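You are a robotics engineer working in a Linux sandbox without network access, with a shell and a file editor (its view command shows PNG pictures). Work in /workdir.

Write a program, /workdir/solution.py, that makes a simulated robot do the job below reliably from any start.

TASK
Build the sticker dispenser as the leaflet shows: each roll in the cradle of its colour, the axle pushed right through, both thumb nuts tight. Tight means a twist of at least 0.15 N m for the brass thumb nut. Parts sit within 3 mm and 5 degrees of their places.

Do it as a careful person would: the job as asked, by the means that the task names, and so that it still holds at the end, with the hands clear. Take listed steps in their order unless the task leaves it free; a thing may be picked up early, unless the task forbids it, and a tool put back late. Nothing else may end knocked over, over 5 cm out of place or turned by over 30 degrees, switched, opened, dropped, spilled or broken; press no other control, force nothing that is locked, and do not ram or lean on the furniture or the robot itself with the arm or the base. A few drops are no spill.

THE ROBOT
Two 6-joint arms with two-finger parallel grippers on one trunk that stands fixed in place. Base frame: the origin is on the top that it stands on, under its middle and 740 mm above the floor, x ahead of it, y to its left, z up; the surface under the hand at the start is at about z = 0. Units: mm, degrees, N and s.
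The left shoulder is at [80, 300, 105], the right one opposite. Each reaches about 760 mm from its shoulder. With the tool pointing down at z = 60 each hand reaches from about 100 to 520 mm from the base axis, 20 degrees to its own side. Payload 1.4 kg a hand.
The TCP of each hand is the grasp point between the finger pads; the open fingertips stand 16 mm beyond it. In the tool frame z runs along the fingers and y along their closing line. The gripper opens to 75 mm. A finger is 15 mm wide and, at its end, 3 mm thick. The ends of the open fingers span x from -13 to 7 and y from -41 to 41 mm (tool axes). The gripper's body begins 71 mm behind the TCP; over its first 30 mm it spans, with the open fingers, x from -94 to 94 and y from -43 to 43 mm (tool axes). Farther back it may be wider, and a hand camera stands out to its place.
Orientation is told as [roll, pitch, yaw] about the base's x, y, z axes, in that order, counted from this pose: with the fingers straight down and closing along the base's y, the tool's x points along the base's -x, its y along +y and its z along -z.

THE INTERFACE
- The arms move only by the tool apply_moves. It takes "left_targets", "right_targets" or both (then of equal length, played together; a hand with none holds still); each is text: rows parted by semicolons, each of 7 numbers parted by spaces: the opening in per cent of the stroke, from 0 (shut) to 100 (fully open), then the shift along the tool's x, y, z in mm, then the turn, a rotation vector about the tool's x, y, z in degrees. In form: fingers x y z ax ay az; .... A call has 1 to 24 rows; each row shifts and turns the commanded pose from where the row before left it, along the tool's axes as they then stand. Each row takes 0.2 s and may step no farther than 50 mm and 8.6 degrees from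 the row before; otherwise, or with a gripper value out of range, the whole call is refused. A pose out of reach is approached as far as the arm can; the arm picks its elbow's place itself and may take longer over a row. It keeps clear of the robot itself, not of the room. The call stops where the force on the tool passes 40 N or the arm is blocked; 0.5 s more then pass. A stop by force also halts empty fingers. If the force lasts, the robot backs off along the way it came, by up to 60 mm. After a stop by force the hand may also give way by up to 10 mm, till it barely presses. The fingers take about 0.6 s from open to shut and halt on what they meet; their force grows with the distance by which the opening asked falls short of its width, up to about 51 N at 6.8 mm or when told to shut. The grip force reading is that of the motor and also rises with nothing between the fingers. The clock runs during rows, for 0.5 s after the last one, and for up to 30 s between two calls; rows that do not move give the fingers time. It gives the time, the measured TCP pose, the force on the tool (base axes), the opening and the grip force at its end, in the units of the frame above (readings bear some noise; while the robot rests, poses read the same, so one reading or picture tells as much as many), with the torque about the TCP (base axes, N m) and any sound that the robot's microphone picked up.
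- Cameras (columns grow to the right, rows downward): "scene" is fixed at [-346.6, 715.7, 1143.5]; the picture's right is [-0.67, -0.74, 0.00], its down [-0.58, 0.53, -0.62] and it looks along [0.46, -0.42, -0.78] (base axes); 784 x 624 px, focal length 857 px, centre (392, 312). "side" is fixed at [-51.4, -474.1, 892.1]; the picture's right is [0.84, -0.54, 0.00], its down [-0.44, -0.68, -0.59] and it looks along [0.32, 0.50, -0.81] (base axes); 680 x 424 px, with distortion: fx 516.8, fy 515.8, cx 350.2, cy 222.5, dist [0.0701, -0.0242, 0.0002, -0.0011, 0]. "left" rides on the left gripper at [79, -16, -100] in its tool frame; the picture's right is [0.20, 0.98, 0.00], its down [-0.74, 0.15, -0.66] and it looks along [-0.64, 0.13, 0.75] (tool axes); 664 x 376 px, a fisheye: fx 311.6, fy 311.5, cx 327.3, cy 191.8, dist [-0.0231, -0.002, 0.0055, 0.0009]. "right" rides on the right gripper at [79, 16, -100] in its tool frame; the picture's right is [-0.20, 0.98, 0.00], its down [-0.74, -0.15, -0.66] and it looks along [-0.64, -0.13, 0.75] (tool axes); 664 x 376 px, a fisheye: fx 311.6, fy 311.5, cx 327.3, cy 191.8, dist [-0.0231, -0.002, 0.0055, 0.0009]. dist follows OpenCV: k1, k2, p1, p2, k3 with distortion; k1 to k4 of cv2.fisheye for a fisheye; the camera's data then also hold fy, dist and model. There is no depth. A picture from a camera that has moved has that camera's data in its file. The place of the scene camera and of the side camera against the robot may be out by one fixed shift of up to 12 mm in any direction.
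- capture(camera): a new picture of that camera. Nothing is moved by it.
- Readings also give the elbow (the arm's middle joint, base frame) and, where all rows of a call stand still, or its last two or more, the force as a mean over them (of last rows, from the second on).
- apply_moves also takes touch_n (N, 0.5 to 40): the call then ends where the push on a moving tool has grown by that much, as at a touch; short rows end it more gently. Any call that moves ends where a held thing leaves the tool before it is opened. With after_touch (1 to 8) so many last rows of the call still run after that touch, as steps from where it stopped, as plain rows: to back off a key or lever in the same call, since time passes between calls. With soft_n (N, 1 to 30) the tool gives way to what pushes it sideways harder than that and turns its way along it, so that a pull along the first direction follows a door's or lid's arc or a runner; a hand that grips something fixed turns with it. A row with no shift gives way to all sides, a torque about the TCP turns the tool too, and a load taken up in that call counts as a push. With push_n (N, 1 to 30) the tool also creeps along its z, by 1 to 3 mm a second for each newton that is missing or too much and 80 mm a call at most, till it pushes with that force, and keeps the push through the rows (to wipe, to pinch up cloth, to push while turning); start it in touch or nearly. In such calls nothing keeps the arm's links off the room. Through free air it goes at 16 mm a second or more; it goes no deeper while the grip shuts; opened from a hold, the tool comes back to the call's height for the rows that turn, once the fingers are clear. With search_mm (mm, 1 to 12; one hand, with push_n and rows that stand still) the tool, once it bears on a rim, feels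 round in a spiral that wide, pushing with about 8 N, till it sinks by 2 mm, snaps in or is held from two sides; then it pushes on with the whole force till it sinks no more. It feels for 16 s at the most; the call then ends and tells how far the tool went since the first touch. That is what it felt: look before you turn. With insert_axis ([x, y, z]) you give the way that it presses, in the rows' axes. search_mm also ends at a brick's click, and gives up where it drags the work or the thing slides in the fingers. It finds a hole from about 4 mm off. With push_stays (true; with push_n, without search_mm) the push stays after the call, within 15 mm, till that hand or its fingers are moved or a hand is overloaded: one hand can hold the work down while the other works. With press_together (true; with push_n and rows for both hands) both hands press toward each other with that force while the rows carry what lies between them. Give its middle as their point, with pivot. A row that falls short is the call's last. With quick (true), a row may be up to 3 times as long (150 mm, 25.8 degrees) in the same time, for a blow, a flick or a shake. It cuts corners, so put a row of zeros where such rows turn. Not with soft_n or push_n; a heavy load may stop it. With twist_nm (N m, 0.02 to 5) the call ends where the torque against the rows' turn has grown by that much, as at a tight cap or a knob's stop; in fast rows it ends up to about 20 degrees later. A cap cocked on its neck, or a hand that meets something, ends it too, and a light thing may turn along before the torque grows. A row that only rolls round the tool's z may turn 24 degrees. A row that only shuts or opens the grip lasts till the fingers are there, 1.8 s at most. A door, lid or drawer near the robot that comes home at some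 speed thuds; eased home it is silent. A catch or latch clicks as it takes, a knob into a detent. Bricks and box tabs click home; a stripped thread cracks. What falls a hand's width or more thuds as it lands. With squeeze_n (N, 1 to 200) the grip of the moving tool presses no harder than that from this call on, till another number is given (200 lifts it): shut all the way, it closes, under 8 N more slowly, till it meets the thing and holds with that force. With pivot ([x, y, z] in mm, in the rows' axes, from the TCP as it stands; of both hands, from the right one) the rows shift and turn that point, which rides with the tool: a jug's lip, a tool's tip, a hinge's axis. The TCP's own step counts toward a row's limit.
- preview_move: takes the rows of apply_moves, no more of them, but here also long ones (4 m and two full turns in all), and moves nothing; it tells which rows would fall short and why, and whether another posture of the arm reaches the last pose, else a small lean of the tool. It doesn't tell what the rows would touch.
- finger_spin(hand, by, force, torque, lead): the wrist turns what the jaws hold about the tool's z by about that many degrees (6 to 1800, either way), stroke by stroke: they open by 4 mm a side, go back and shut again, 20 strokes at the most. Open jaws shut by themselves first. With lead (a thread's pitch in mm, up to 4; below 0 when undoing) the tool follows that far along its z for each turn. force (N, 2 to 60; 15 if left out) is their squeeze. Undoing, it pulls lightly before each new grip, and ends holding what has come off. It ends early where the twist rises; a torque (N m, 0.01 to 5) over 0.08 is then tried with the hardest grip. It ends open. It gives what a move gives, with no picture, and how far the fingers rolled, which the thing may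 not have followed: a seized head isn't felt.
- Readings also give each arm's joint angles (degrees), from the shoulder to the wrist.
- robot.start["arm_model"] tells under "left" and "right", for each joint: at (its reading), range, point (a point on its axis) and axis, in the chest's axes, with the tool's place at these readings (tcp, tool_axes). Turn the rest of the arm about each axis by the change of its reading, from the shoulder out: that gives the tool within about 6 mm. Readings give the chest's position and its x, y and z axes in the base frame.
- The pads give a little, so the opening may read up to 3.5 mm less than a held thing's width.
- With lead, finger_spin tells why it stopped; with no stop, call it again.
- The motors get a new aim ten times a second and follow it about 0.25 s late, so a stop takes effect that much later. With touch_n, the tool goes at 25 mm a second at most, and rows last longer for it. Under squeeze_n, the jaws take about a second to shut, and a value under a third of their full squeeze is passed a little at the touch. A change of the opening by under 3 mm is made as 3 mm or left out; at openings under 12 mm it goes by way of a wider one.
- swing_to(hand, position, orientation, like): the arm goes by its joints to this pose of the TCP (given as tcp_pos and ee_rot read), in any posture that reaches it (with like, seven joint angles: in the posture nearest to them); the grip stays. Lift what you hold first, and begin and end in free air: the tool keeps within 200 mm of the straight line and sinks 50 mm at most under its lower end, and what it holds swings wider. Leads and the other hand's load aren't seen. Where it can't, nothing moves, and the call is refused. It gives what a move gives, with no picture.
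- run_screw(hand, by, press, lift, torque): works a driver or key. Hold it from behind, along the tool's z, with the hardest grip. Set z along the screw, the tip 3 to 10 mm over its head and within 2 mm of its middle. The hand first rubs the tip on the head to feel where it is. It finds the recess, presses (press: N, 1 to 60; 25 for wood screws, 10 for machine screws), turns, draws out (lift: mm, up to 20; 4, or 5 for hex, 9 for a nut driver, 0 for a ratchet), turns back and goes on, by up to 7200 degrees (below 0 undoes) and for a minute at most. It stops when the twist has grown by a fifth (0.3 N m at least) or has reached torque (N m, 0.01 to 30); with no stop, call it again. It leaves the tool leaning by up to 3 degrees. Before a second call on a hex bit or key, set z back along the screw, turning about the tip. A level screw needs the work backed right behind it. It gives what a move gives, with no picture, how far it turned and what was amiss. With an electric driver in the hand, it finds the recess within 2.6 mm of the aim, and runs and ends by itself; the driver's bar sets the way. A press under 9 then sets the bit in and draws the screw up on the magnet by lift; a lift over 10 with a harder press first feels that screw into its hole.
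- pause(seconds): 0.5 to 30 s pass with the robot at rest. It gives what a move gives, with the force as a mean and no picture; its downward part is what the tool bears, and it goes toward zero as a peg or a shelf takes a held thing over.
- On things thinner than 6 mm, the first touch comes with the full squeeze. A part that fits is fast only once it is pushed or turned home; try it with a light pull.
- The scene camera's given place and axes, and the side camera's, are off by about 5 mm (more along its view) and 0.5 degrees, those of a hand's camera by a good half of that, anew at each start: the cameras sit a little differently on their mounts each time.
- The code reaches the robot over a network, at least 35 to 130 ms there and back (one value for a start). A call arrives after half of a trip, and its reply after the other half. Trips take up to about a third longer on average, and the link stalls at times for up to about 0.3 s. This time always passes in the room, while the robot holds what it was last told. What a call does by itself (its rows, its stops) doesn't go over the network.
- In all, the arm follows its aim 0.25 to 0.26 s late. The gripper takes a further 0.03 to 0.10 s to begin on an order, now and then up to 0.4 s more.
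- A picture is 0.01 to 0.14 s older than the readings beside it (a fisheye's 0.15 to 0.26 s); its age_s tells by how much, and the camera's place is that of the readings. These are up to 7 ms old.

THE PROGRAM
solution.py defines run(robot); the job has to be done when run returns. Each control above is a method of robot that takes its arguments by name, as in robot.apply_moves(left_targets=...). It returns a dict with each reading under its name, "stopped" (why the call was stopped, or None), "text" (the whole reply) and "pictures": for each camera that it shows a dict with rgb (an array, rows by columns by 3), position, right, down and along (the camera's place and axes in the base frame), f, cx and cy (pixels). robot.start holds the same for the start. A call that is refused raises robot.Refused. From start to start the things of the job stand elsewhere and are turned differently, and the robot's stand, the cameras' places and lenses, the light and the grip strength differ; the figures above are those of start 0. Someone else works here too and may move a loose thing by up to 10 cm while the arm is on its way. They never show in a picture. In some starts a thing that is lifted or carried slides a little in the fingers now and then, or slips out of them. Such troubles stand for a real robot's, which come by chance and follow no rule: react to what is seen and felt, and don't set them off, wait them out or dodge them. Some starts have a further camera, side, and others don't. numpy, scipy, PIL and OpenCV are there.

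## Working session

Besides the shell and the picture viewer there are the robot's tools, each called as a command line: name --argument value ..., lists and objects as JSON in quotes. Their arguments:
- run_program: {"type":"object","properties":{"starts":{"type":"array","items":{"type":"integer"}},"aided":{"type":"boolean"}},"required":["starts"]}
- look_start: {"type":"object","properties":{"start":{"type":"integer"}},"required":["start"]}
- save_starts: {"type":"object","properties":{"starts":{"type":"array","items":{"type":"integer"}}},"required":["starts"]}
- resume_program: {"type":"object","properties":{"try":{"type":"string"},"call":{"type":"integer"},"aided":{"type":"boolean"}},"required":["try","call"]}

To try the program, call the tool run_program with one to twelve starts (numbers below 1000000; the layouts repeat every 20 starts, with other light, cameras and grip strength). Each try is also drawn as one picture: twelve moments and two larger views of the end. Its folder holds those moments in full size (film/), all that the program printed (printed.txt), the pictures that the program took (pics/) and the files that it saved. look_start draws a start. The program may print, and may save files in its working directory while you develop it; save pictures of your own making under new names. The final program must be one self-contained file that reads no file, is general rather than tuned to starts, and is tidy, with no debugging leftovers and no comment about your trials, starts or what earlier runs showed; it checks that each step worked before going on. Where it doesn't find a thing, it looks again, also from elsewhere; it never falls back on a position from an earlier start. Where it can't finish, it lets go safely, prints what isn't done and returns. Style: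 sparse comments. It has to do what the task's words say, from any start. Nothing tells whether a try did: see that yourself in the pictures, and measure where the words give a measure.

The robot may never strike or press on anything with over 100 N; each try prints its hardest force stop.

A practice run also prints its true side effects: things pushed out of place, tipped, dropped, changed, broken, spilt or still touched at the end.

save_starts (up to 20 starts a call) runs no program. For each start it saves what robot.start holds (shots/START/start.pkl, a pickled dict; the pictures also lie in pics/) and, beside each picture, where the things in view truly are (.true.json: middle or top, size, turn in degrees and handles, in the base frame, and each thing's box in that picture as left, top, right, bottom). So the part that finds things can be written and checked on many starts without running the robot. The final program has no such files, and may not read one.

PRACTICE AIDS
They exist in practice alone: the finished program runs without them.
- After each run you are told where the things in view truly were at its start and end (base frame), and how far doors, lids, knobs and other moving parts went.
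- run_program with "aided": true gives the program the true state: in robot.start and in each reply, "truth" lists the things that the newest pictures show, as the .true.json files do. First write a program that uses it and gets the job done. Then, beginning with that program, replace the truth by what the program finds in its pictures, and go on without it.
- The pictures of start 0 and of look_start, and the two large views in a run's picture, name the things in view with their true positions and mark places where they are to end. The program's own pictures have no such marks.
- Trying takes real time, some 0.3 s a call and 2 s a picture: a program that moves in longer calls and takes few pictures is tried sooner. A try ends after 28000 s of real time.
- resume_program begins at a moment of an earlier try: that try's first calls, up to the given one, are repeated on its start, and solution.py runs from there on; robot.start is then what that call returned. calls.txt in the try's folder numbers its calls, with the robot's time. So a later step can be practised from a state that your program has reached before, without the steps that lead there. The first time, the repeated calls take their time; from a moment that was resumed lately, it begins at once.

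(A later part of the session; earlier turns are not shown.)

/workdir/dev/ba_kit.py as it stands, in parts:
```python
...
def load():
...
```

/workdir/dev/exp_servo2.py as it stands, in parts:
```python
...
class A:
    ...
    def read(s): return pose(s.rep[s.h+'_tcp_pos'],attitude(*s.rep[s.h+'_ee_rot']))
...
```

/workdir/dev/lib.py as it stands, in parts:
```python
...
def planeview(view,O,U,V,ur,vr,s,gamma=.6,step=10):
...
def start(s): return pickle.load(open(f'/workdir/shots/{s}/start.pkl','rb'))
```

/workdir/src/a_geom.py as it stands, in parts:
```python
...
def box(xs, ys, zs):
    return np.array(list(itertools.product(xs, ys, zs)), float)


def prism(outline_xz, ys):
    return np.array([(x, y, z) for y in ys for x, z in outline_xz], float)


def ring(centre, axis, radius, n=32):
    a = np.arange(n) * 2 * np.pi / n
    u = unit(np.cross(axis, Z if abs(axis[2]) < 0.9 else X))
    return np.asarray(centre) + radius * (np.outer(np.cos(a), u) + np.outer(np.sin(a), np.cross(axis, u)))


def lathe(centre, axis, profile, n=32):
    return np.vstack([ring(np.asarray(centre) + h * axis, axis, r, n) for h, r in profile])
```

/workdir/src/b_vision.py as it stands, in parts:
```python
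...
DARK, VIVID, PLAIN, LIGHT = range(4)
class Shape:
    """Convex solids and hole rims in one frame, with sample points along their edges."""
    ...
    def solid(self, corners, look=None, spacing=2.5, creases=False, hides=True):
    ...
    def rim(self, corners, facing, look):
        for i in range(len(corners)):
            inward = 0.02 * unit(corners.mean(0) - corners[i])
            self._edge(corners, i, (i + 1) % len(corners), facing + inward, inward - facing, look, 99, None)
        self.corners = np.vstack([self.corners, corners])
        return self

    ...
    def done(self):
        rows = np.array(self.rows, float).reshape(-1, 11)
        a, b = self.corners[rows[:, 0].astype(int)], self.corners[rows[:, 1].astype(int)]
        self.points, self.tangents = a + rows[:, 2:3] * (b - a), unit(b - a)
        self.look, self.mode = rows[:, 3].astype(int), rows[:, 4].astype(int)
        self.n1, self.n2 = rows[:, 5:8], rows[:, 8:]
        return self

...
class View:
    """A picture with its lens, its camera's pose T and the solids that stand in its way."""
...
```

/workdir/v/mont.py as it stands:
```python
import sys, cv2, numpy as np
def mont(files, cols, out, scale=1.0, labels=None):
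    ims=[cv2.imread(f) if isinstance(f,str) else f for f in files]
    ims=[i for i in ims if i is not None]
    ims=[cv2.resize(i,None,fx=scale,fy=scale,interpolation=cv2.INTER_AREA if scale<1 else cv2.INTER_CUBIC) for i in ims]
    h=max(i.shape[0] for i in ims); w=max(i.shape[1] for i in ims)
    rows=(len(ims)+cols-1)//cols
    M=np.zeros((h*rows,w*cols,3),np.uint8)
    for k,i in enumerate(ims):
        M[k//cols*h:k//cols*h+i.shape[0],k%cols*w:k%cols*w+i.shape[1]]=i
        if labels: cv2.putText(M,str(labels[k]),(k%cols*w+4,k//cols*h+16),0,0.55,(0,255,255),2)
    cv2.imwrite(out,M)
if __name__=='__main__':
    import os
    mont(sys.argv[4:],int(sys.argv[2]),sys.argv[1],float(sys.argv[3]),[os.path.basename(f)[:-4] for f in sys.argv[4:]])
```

run_program --starts '[2]'

```text
start 2: the program ran to its end; ended at 657 s after 166 calls; force stops 0; side effects: none; picture: runs/007_start2/film.png
truly, at the start (base frame, mm): divider plate middle [390.0, 440.0, 36.0], turned 0.0 degrees; divider plate middle [390.0, 401.0, 36.0], turned 0.0 degrees; divider plate middle [390.0, 362.0, 36.0], turned 0.0 degrees; divider plate middle [390.0, 323.0, 36.0], turned 0.0 degrees; divider plate middle [390.0, 284.0, 36.0], turned 0.0 degrees; divider plate middle [390.0, 245.0, 36.0], turned 0.0 degrees; divider plate middle [390.0, 206.0, 36.0], turned 0.0 degrees; purple sticker roll middle [412.0, -309.0, 40.0], turned 112.0 degrees; yellow sticker roll middle [332.0, -156.0, 40.0], turned -176.0 degrees; green sticker roll middle [425.0, -355.0, 40.0], turned -90.0 degrees; blue sticker roll middle [380.0, -171.0, 40.0], turned 178.0 degrees; red sticker roll middle [352.0, -401.0, 40.0], turned 64.0 degrees; orange sticker roll middle [347.0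, -295.0, 40.0], turned -25.0 degrees; steel axle middle [460.0, 30.0, 28.0], turned -90.0 degrees; peel bar middle [250.0, 325.0, 27.0], turned -90.0 degrees; brass thumb nut middle [230.0, -230.0, 18.0], turned -90.0 degrees
truly, at the end (base frame, mm): divider plate middle [390.0, 440.0, 36.0], turned 0.0 degrees; divider plate middle [390.0, 401.0, 36.0], turned 0.0 degrees; divider plate middle [390.0, 362.0, 36.0], turned 0.0 degrees; divider plate middle [390.0, 323.0, 36.0], turned 0.0 degrees; divider plate middle [390.0, 284.0, 36.0], turned 0.0 degrees; divider plate middle [390.0, 245.0, 36.0], turned 0.0 degrees; divider plate middle [390.0, 206.0, 36.0], turned 0.0 degrees; purple sticker roll middle [412.0, -309.0, 40.0], turned 112.0 degrees; yellow sticker roll middle [332.0, -156.0, 40.0], turned -176.0 degrees; green sticker roll middle [425.0, -355.0, 40.0], turned -90.0 degrees; blue sticker roll middle [380.0, -171.0, 40.0], turned 178.0 degrees; red sticker roll middle [352.0, -402.0, 40.0], turned 64.0 degrees; orange sticker roll middle [347.0, -295.0, 40.0], turned -25.0 degrees; steel axle middle [460.0, 30.0, 28.0], turned -90.0 degrees; peel bar middle [250.0, 325.0, 27.0], turned -90.0 degrees; brass thumb nut middle [230.0, -230.0, 18.0], turned -90.0 degrees
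.02, -0.02, 0.01]
left_width: 0.0
left_grasp_force: 40.7
left_joint angles: [28.8, -4.6, 0.0, 124.3, 60.5, 90.1, 28.6]
left_elbow: [58.9, 300.9, 368.0]
right_tcp_pos: [396.9, -295.3, 119.3]
right_ee_rot: [0.6, 1.9, 1.2]
right_contact_force: [-0.2, 1.2, 0.3]
right_wrist_torque: [-0.01, -0.01, 0.02]
right_width: 75.0
right_grasp_force: 0.1
right_joint angles: [0.6, 26.3, 0.0, 73.7, 81.8, 89.4, -0.6]
right_elbow: [197.1, -299.1, 342.1]
left joints allow a turn about the tool's z of: [160.0, -90.0]
chest position: [-0.1, 0.0, 105.0]
chest axes: [[1.0, 0.0, 0.0], [0.0, 1.0, 0.0], [0.0, 0.0, 1.0]]
stopped in row 2 (left hand): the force on the tool changed by as much as was asked; the commanded pose now lies on the row's line, as far along as the tool got
[227.1 184.3  59.1]
after touch [ 0.5 -0.2  0.6 -0.1  0.   0. ]
time_s: 640.9
left_tcp_pos: [231.3, 181.0, 83.5]
left_ee_rot: [-0.4, -0.7, -0.3]
left_contact_force: [0.7, 1.5, 3.3]
left_wrist_torque: [0.03, 0.05, -0.09]
left_width: 0.0
left_grasp_force: 40.7
left_joint angles: [29.0, -5.5, 0.0, 119.2, 65.5, 90.0, 28.7]
left_elbow: [55.2, 303.2, 368.0]
right_tcp_pos: [396.9, -295.3, 119.2]
right_ee_rot: [0.6, 1.9, 1.2]
right_contact_force: [1.4, 0.1, 0.5]
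right_wrist_torque: [0.03, 0.0, 0.01]
right_width: 75.0
right_grasp_force: 0.0
right_joint angles: [0.6, 26.3, 0.0, 73.7, 81.8, 89.4, -0.6]
right_elbow: [197.1, -299.1, 342.1]
chest position: [-0.1, 0.0, 105.0]
chest axes: [[1.0, 0.0, 0.0], [0.0, 1.0, 0.0], [0.0, 0.0, 1.0]]
after swing [-0.1  0.4 -0.3  0.1  0.   0.1]
{'stopped': None, 'text': 'every row is in reach', 'every row is in reach': '', 'pictures': {}}
time_s: 652.1
left_tcp_pos: [229.5, 180.4, 79.9]
left_ee_rot: [0.2, 0.0, 0.1]
left_contact_force: [-1.4, 1.1, -0.7]
left_mean force: [-0.99, 0.96, -0.48]
left_wrist_torque: [-0.03, -0.01, 0.0]
left_width: 0.0
left_grasp_force: 10.2
left_joint angles: [29.4, -4.9, 0.0, 119.6, 65.4, 90.1, 29.4]
left_elbow: [57.8, 301.2, 367.8]
right_tcp_pos: [396.9, -295.2, 119.2]
right_ee_rot: [0.6, 1.9, 1.2]
right_contact_force: [-0.2, -0.5, -0.1]
right_mean force: [0.22, 0.06, -0.07]
right_wrist_torque: [0.02, 0.0, 0.0]
right_width: 75.0
right_grasp_force: 0.1
right_joint angles: [0.6, 26.3, 0.0, 73.7, 81.8, 89.4, -0.6]
right_elbow: [197.1, -299.1, 342.1]
chest position: [-0.1, 0.0, 105.0]
chest axes: [[1.0, 0.0, 0.0], [0.0, 1.0, 0.0], [0.0, 0.0, 1.0]]
fingers rolled: 0.0
strokes: 0
stopped: the jaws are shut, and hold nothing
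after spin [-0.2  0.5 -0.2  0.1 -0.1  0. ]
```

```bash
cd /workdir; cat runs/007_start2/printed.txt | grep -v '^right\|^chest\|elbow'
```

```text
d23 [-0.13  0.24 -1.57  0.18  0.04 -0.01] [0.3  0.38 0.13 0.07 0.09 0.11]
d23b [-0.67  0.8  -1.67  0.27  0.08 -0.04] [0.45 0.49 0.19 0.06 0.09 0.07]
d11 [-0.71 -0.04 -2.16  0.29 -0.02 -0.05] [0.38 0.44 0.38 0.06 0.07 0.08]
d23flat [-0.81  0.6  -2.19  0.32  0.03 -0.09] [0.54 0.57 0.51 0.07 0.1  0.06]
d23pos [-0.55  0.53 -1.34  0.28  0.03 -0.14] [0.25 0.34 0.64 0.08 0.1  0.05]
app4 [ 0.86  2.04  3.82  0.29 -0.76  0.5 ] [0.39 0.38 0.38 0.05 0.11 0.11]
app10 [ 1.23  1.77  3.59  0.34 -0.75  0.46] [0.51 0.31 0.79 0.12 0.15 0.13]
d23 [-0.61  0.5  -1.88  0.45  0.1  -0.11] [0.32 0.48 0.58 0.11 0.06 0.06]
d23b [-0.7   1.23 -2.03  0.48  0.15 -0.14] [0.4  0.34 0.64 0.09 0.09 0.1 ]
d11 [-0.46  1.2  -2.7   0.48  0.17 -0.15] [0.38 0.4  1.01 0.14 0.1  0.07]
d23flat [-1.15  2.1  -1.9   0.49  0.14 -0.1 ] [0.43 0.46 0.68 0.15 0.1  0.06]
d23pos [-1.01  2.31 -1.07  0.39  0.08 -0.16] [0.45 0.28 0.91 0.08 0.09 0.09]
app4 [ 2.07  3.42  6.53 -0.3  -0.72  0.54] [0.47 0.35 0.93 0.13 0.11 0.07]
app10 [ 0.56  3.99  7.3  -0.56 -0.76  0.53] [0.72 0.71 0.89 0.12 0.14 0.1 ]
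40 [ 0.8  4.1  4.3  0.2 -0.7  0.1] [-0.1, -1.4, 1.3]
30 [ 0.4  4.2  4.5  0.2 -0.8  0. ] [0.5, -0.5, 2.0]
25 [ 0.1  4.1  4.   0.2 -0.7  0. ] [-0.7, -1.8, 2.2]
20 [ 0.3  3.8  8.6  0.2 -0.8  0. ] [-0.5, -1.1, 7.1]
15 [ 0.3  3.7 13.4  0.2 -0.7 -0.1] [0.7, -0.4, 11.9]
10 [ 0.2  3.6 18.2  0.1 -0.7 -0.2] [1.1, -0.2, 16.3]
5 [ 0.1  3.7 23.2 -0.  -0.7 -0.2] [1.0, -0.4, 20.2]
0 [-0.1  3.5 28.  -0.2 -0.6 -0.3] [1.3, 0.2, 24.6]
10 [-0.1  3.5 18.4 -0.2 -0.6 -0.3] [1.6, -0.9, 16.2]
20 [-0.2  3.6  8.7 -0.2 -0.6 -0.3] [1.7, 0.8, 6.5]
30 [-3.2  5.2 -0.5  0.2  0.1 -0.3] [-0.1, 0.2, -1.4]
60 [-4.   6.1 -2.3  0.4  0.5 -0.3] [-2.7, 2.0, -2.9]
before [-1.6  3.5  0.8 -0.  -0.1 -0.3]
time_s: 634.0
left_tcp_pos: [227.1, 184.3, 59.1]
left_ee_rot: [0.1, 0.1, -0.2]
left_contact_force: [-1.3, 0.7, -1.2]
left_wrist_torque: [-0.02, -0.02, 0.01]
left_width: 0.0
left_grasp_force: 40.7
left_joint angles: [28.8, -4.6, 0.0, 124.3, 60.5, 90.1, 28.6]
left joints allow a turn about the tool's z of: [160.0, -90.0]
stopped in row 2 (left hand): the force on the tool changed by as much as was asked; the commanded pose now lies on the row's line, as far along as the tool got
[227.1 184.3  59.1]
after touch [ 0.5 -0.2  0.6 -0.1  0.   0. ]
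time_s: 640.9
left_tcp_pos: [231.3, 181.0, 83.5]
left_ee_rot: [-0.4, -0.7, -0.3]
left_contact_force: [0.7, 1.5, 3.3]
left_wrist_torque: [0.03, 0.05, -0.09]
left_width: 0.0
left_grasp_force: 40.7
left_joint angles: [29.0, -5.5, 0.0, 119.2, 65.5, 90.0, 28.7]
after swing [-0.1  0.4 -0.3  0.1  0.   0.1]
{'stopped': None, 'text': 'every row is in reach', 'every row is in reach': '', 'pictures': {}}
time_s: 652.1
left_tcp_pos: [229.5, 180.4, 79.9]
left_ee_rot: [0.2, 0.0, 0.1]
left_contact_force: [-1.4, 1.1, -0.7]
left_mean force: [-0.99, 0.96, -0.48]
left_wrist_torque: [-0.03, -0.01, 0.0]
left_width: 0.0
left_grasp_force: 10.2
left_joint angles: [29.4, -4.9, 0.0, 119.6, 65.4, 90.1, 29.4]
fingers rolled: 0.0
strokes: 0
stopped: the jaws are shut, and hold nothing
after spin [-0.2  0.5 -0.2  0.1 -0.1  0. ]
```

```bash
cd /workdir; python - <<'EOF'
exec(open('/workdir/dev/lib.py').read())
log,mv=pickle.load(open('runs/004_start1/log.pkl','rb'))
ims=[cv2.rotate(np.ascontiguousarray(list(log[i]['pictures'].values())[0]['rgb'][...,::-1]),cv2.ROTATE_180) for i in (56,58,59,60)]
ims+=[cv2.imread('v/e_roll.png'),cv2.imread('v/e_nuts.png')]
mont(ims,2,'v/m.png',1.3)
ims=[]
for s in (0,3,4,5,9,15):
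    st=start(s); ims.append(planeview(View(st['pictures']['scene']),[0,0,12],Y,X,(450,-620),(640,0),.75,.8,100))
mont(ims,2,'v/m2.png')
EOF
```

```text
(no output)
```

View /workdir/v/m.png

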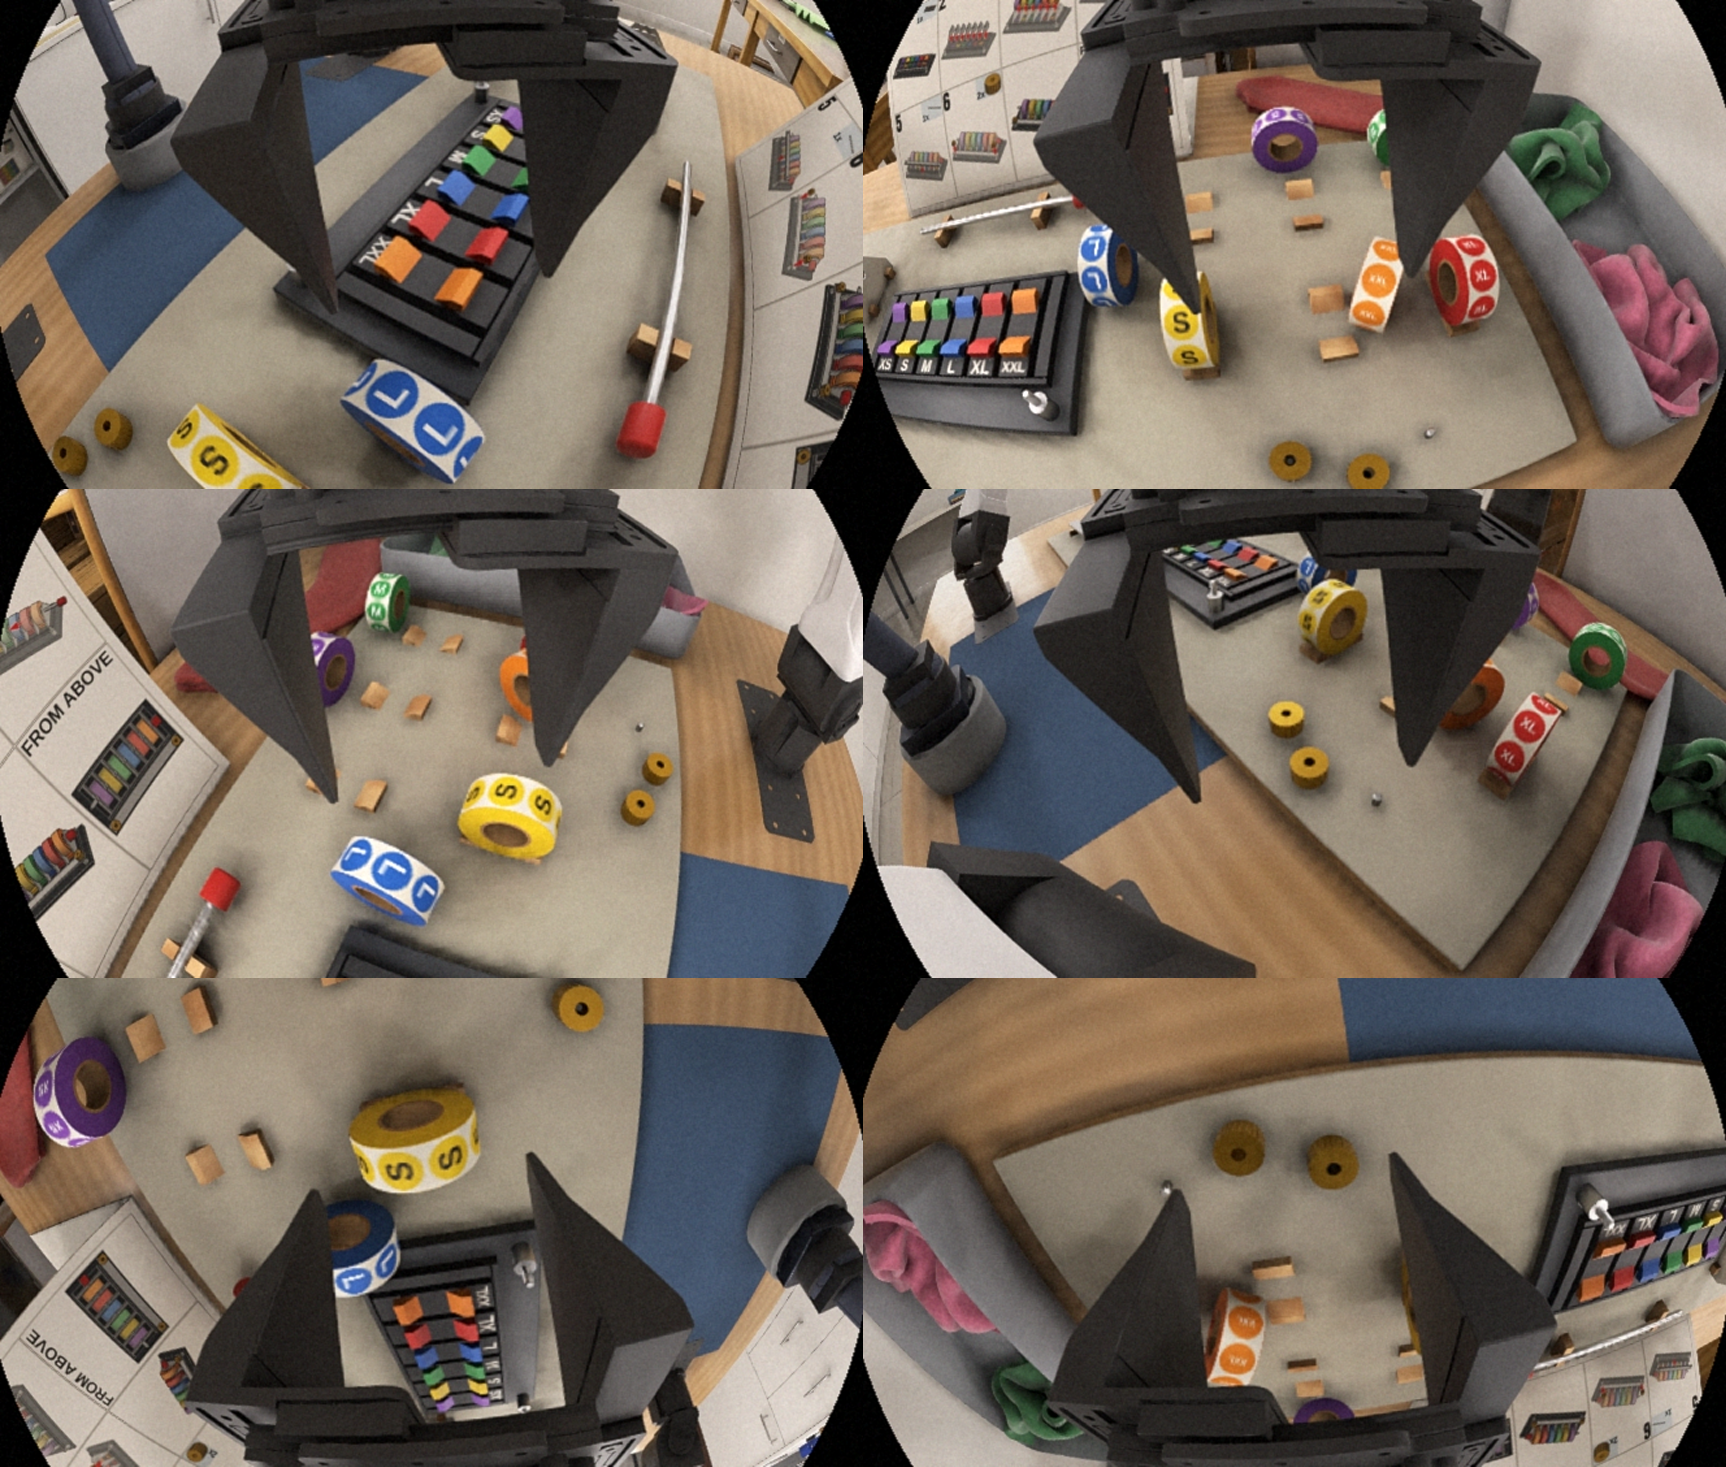

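View /workdir/v/m2.png

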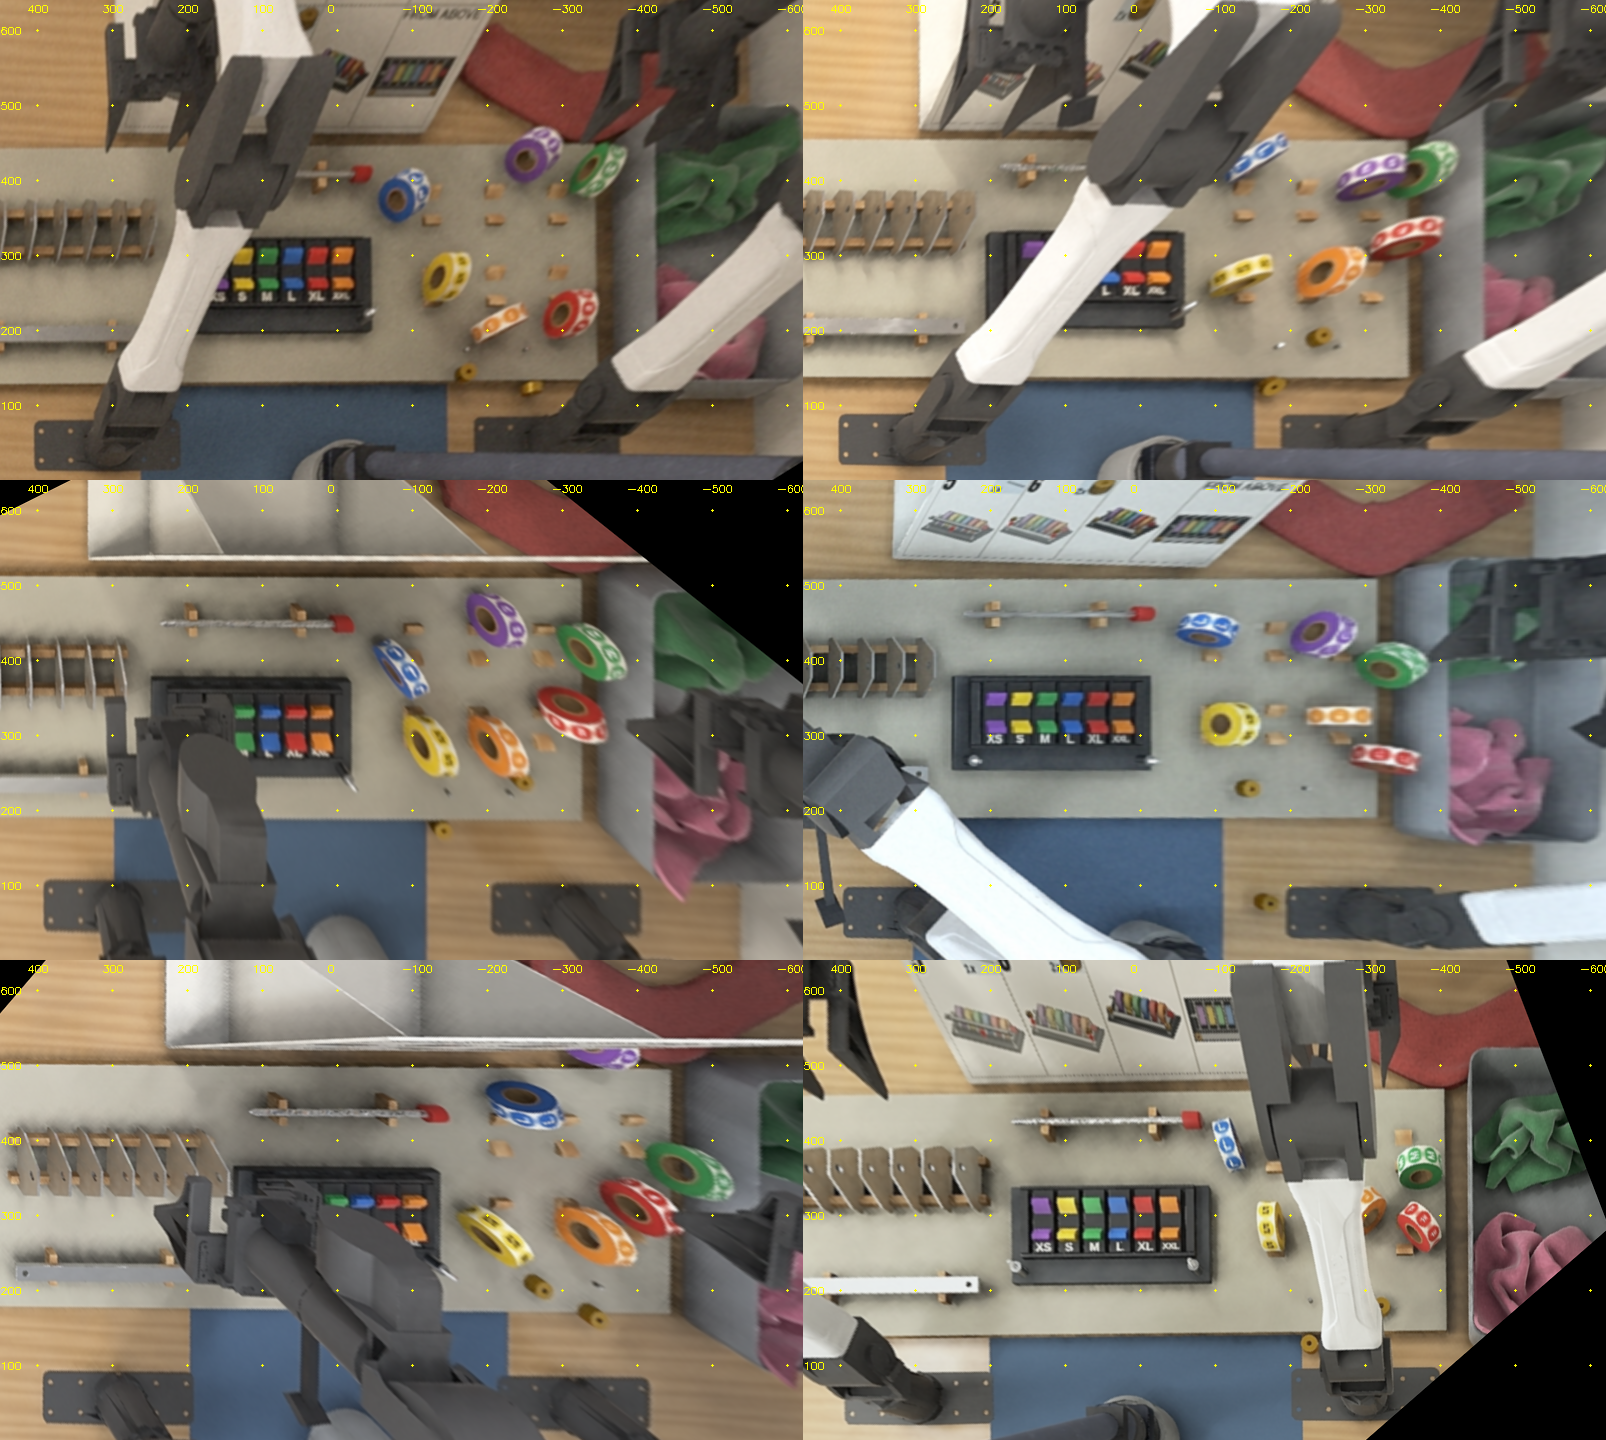

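```bash
cd /workdir; python - <<'EOF'
import pickle
v,p=pickle.load(open('dev/fing.pkl','rb'));print({k:round(float(x),1) for k,x in v.items()})
EOF
cat > src/d_models.py <<'EOF'


# ---------------------------------------------------------------- shapes
# Places are in the kit's frame: origin under the middle of the cradles, y along the axle, z up from the table.

BOARD_TOP, SLOT_FLOOR, WEDGE_TOP, AXLE_LEVEL, SHOULDER_TOP, STUD_TOP = 12.0, 22.0, 37.0, 57.5, 37.8, 51.8
BOARD_X, BOARD_Y = (-139.5, 178.5), (-439.5, 439.5)
SLOTS = 33.0 * np.arange(-3, 4)
CRADLES = dict(zip(('orange', 'red', 'blue', 'green', 'yellow', 'purple'), 33.0 * (np.arange(6) - 2.5)))
STUDS = np.array([(-62.0, -114.0), (-62.0, 114.0)])
RACK = [np.array([60.0, 176.0 + 39 * k, 36.0]) for k in range(7)]
CHOCKS = list(itertools.product((-15.0, 95.0), (-215.0, -300.0, -385.0)))


def mirrored(outline, middle=0.0):
    return [[(middle + s * x, z) for x, z in outline] for s in (1, -1)]


def build_kit():
    kit = Shape()
    kit.solid(box(BOARD_X, BOARD_Y, (BOARD_TOP - 0.3, BOARD_TOP)), PLAIN, 6)
    kit.solid(box((-75.6, 49.5), (-129.6, 129.6), (BOARD_TOP, 21.6)), DARK, 2)
    kit.solid(box((-46, 46), (-113, 113), (19, 29.6)))
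    for y in CRADLES.values():
        for outline in mirrored([(9.8, 29.85), (25.9, 30.1), (25.9, 36.9), (19.4, 36.8)]):
            kit.solid(prism(outline, (y - 11, y + 11)), VIVID, 2)
    for x, y in STUDS:
        kit.solid(lathe((x, y, 0), Z, [(21.6, 7), (SHOULDER_TOP, 7)], 24), PLAIN, 1.5, True)
        kit.solid(lathe((x, y, 0), Z, [(SHOULDER_TOP - 1, 3), (49.6, 3), (STUD_TOP, 2)], 16), PLAIN, 1)
    for x, y in CHOCKS:
        for outline in mirrored([(10, 12), (25.5, 12), (25.5, 19.3), (19.4, 18.5)], x):
            kit.solid(prism(outline, (y - 10.8, y + 10.8)), VIVID, 3)
    for x in (35, 85):
        kit.solid(box((x - 4.8, x + 4.8), (162, 424), (BOARD_TOP, 22)), VIVID, 3)
    for y in (-60, 80):
        for outline in mirrored([(0, 12), (16, 12), (16, 29.2), (5.3, 29.2), (0, 22)], 130):
            kit.solid(prism(outline, (y - 4.85, y + 4.85)), VIVID, 2)
    for y in (220, 370):
        kit.solid(box((-99.6, -60.4), (y - 4.5, y + 4.5), (BOARD_TOP, 24.2)), VIVID, 2)
    return kit.done()


def build_surroundings():
    """The table, the board's body, the leaflet and the tray."""
    room = Shape().solid(box((-900, 900), (-1200, 1200), (-50, 0))).solid(box(BOARD_X, BOARD_Y, (0, BOARD_TOP - 0.3)))
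    room.solid(prism([(183, 0), (235, 290), (330, 290), (330, 0)], (-225, 225)))
    return room.solid(box((-185, 200), (-680, -463), (0, 62))).done()


def build_plate():
    outline = sum(mirrored([(38, -24), (40, -20.6), (40, -8.3), (16, 24)]), [])
    plate = Shape().solid(prism(outline, (-1.5, 1.5)), PLAIN, 2, True)
    for s in (1, -1):
        plate.rim(ring((0, 1.5 * s, 11.5), Y, 4.9, 16), s * Y, PLAIN)
    return plate.done()


def build_roll():
    roll = Shape().solid(lathe((0, 0, 0), Y, [(-11, 27.5), (11, 27.5)], 48), PLAIN, 3, True)
    for s in (1, -1):
        roll.rim(ring((0, 11 * s, 0), Y, 12.5, 20), s * Y, PLAIN)
    return roll.done()


def build_axle():
    axle = Shape().solid(lathe((0, 0, 0), Y, [(-103, 3.85), (116.5, 3.85), (123, 1.6)], 16), PLAIN, 2)
    return axle.solid(lathe((0, 0, 0), Y, [(-122.3, 9.8), (-101.6, 9.8)], 32), VIVID, 1.5).done()


def build_bar():
    bar = Shape().solid(box((-10, 10), (-126, 126), (-2.3, 2.3)), PLAIN, 2.5, True)
    for y, s in itertools.product((-114, 114), (1, -1)):
        bar.rim(ring((0, y, 2.3 * s), Z, 3.55, 20), s * Z, PLAIN)
    return bar.done()


def build_nut():
    nut = Shape().solid(lathe((0, 0, 0), Z, [(-6, 11), (6, 11)], 40), VIVID, 1.5)
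    for s in (1, -1):
        nut.rim(ring((0, 0, 6 * s), Z, 3, 12), s * Z, LIGHT)
    return nut.done()


def build_finger(way, near):
    """A finger whose pad lies in y = 0; the one on the camera's side has a thicker root."""
    tip = [(6.2, 0, 15.3), (-4.6, 0, 15.3), (6.2, 2.9, 15.3), (-4.6, 2, 15.3), (-18.5, 0.3, 1.4)]
    middle = [(6, 0.6, -10.4), (-27.5, 0.6, -10.4), (6, 7.5, -10.4), (-27.5, 5, -10.4)]
    root = [(8.9, 3.8, -56), (-69, 3.8, -56), (8.9, 26.2, -62) if near else (8.9, 21.6, -53.4), (-69, 15, -56)]
    finger = Shape().solid(np.array(tip + middle) * [1, way, 1], DARK, 1).solid(np.array(middle + root) * [1, way, 1], DARK, 1.5)
    return finger.solid(box((-60, 10), (2 * way, 24 * way), (-75, -60 if near else -55))).done()


def build_palm():
    palm = Shape().solid(box((-94, 10), (-46, 46), (-101, -68)))
    palm.solid(lathe((-44, 0, 0), Z, [(-200, 36), (-101, 36)], 10))
    return palm.done()


KIT, ROOM, PALM = build_kit(), build_surroundings(), build_palm()
CAMERA_BODY = Shape().solid(prism([(0, -101), (0, -125), (80, -135), (104, -108), (88, -86), (55, -90)], (-40, 40))).done()
PLATE, ROLL, AXLE, BAR, NUT = build_plate(), build_roll(), build_axle(), build_bar(), build_nut()
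EOF
cat > dev/cols.py <<'EOF'
exec(open('/workdir/dev/lib.py').read())
import collections
H=collections.defaultdict(list)
for s in range(20):
    st=start(s)
    for c,pic in st['pictures'].items():
        tr=json.load(open(f'shots/{s}/pics/000_{c}.true.json'))['things']
        hsv=cv2.cvtColor(cv2.GaussianBlur(pic['rgb'].astype('f4'),(0,0),.7),cv2.COLOR_RGB2HSV)
        for t in tr:
            if 'box' in t and ('roll' in t['name'] or 'nut' in t['name']):
                l,u,r,b=t['box']; p=hsv[max(u,0):b,max(l,0):r].reshape(-1,3)
                if len(p)<50: continue
                k=t['name'].split()[0]; h0=dict(purple=275,yellow=48,green=130,blue=215,red=0,orange=27,brass=42)[k]
                d=(p[:,0]-h0+180)%360-180; m=(abs(d)<25)&(p[:,2]>25)
                if m.sum()<20: continue
                q=p[m];o=np.argsort(-q[:,1])[:max(8,min(m.sum()//2,len(p)//8))]
                H[k].append([h0+np.median(d[m][o]),np.median(q[o,1]),np.median(q[o,2])])
for k,v in H.items(): print(k,len(v),np.percentile(v,[0,10,50,90,100],axis=0).T.round(2).tolist())
EOF
python dev/cols.py
```

```text
{'z0': 15.3, 'n0': 6.2, 'f0': -4.6, 'o0': 2.9, 'z1': 1.4, 'f1': -18.5, 'z2': -10.4, 'n2': 6.0, 'f2': -27.5, 'i2': 0.6, 'o2': 7.5, 'z3': -53.4, 'n3': 8.9, 'f3': -69.4, 'i3': 3.8, 'o3': 21.6, 'o3b': 26.2, 'z3b': -62.0, 'zt': -68.0, 'xt': 10.0}
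purple 54 [[263.23, 270.97, 278.11, 285.87, 289.66], [0.33, 0.41, 0.52, 0.56, 0.58], [59.59, 82.35, 125.22, 157.4, 189.95]]
yellow 60 [[26.99, 32.46, 43.5, 48.82, 53.09], [0.17, 0.28, 0.77, 0.85, 0.89], [67.5, 89.39, 139.86, 193.3, 213.97]]
green 57 [[111.32, 116.48, 124.89, 130.27, 134.71], [0.33, 0.42, 0.55, 0.59, 0.61], [45.37, 71.02, 104.26, 137.02, 179.1]]
blue 60 [[210.34, 218.18, 220.4, 221.91, 224.93], [0.11, 0.52, 0.65, 0.71, 0.75], [37.15, 69.14, 122.73, 161.64, 205.77]]
red 54 [[1.72, 2.48, 3.38, 7.1, 16.78], [0.04, 0.62, 0.78, 0.82, 0.85], [40.82, 98.43, 145.76, 185.47, 221.19]]
orange 57 [[3.53, 22.33, 25.69, 32.07, 40.56], [0.16, 0.52, 0.78, 0.83, 0.85], [60.7, 102.83, 171.49, 211.27, 233.74]]
brass 49 [[26.33, 30.11, 35.98, 39.74, 43.19], [0.3, 0.51, 0.83, 0.89, 0.92], [46.47, 68.82, 83.95, 156.88, 179.57]]
```

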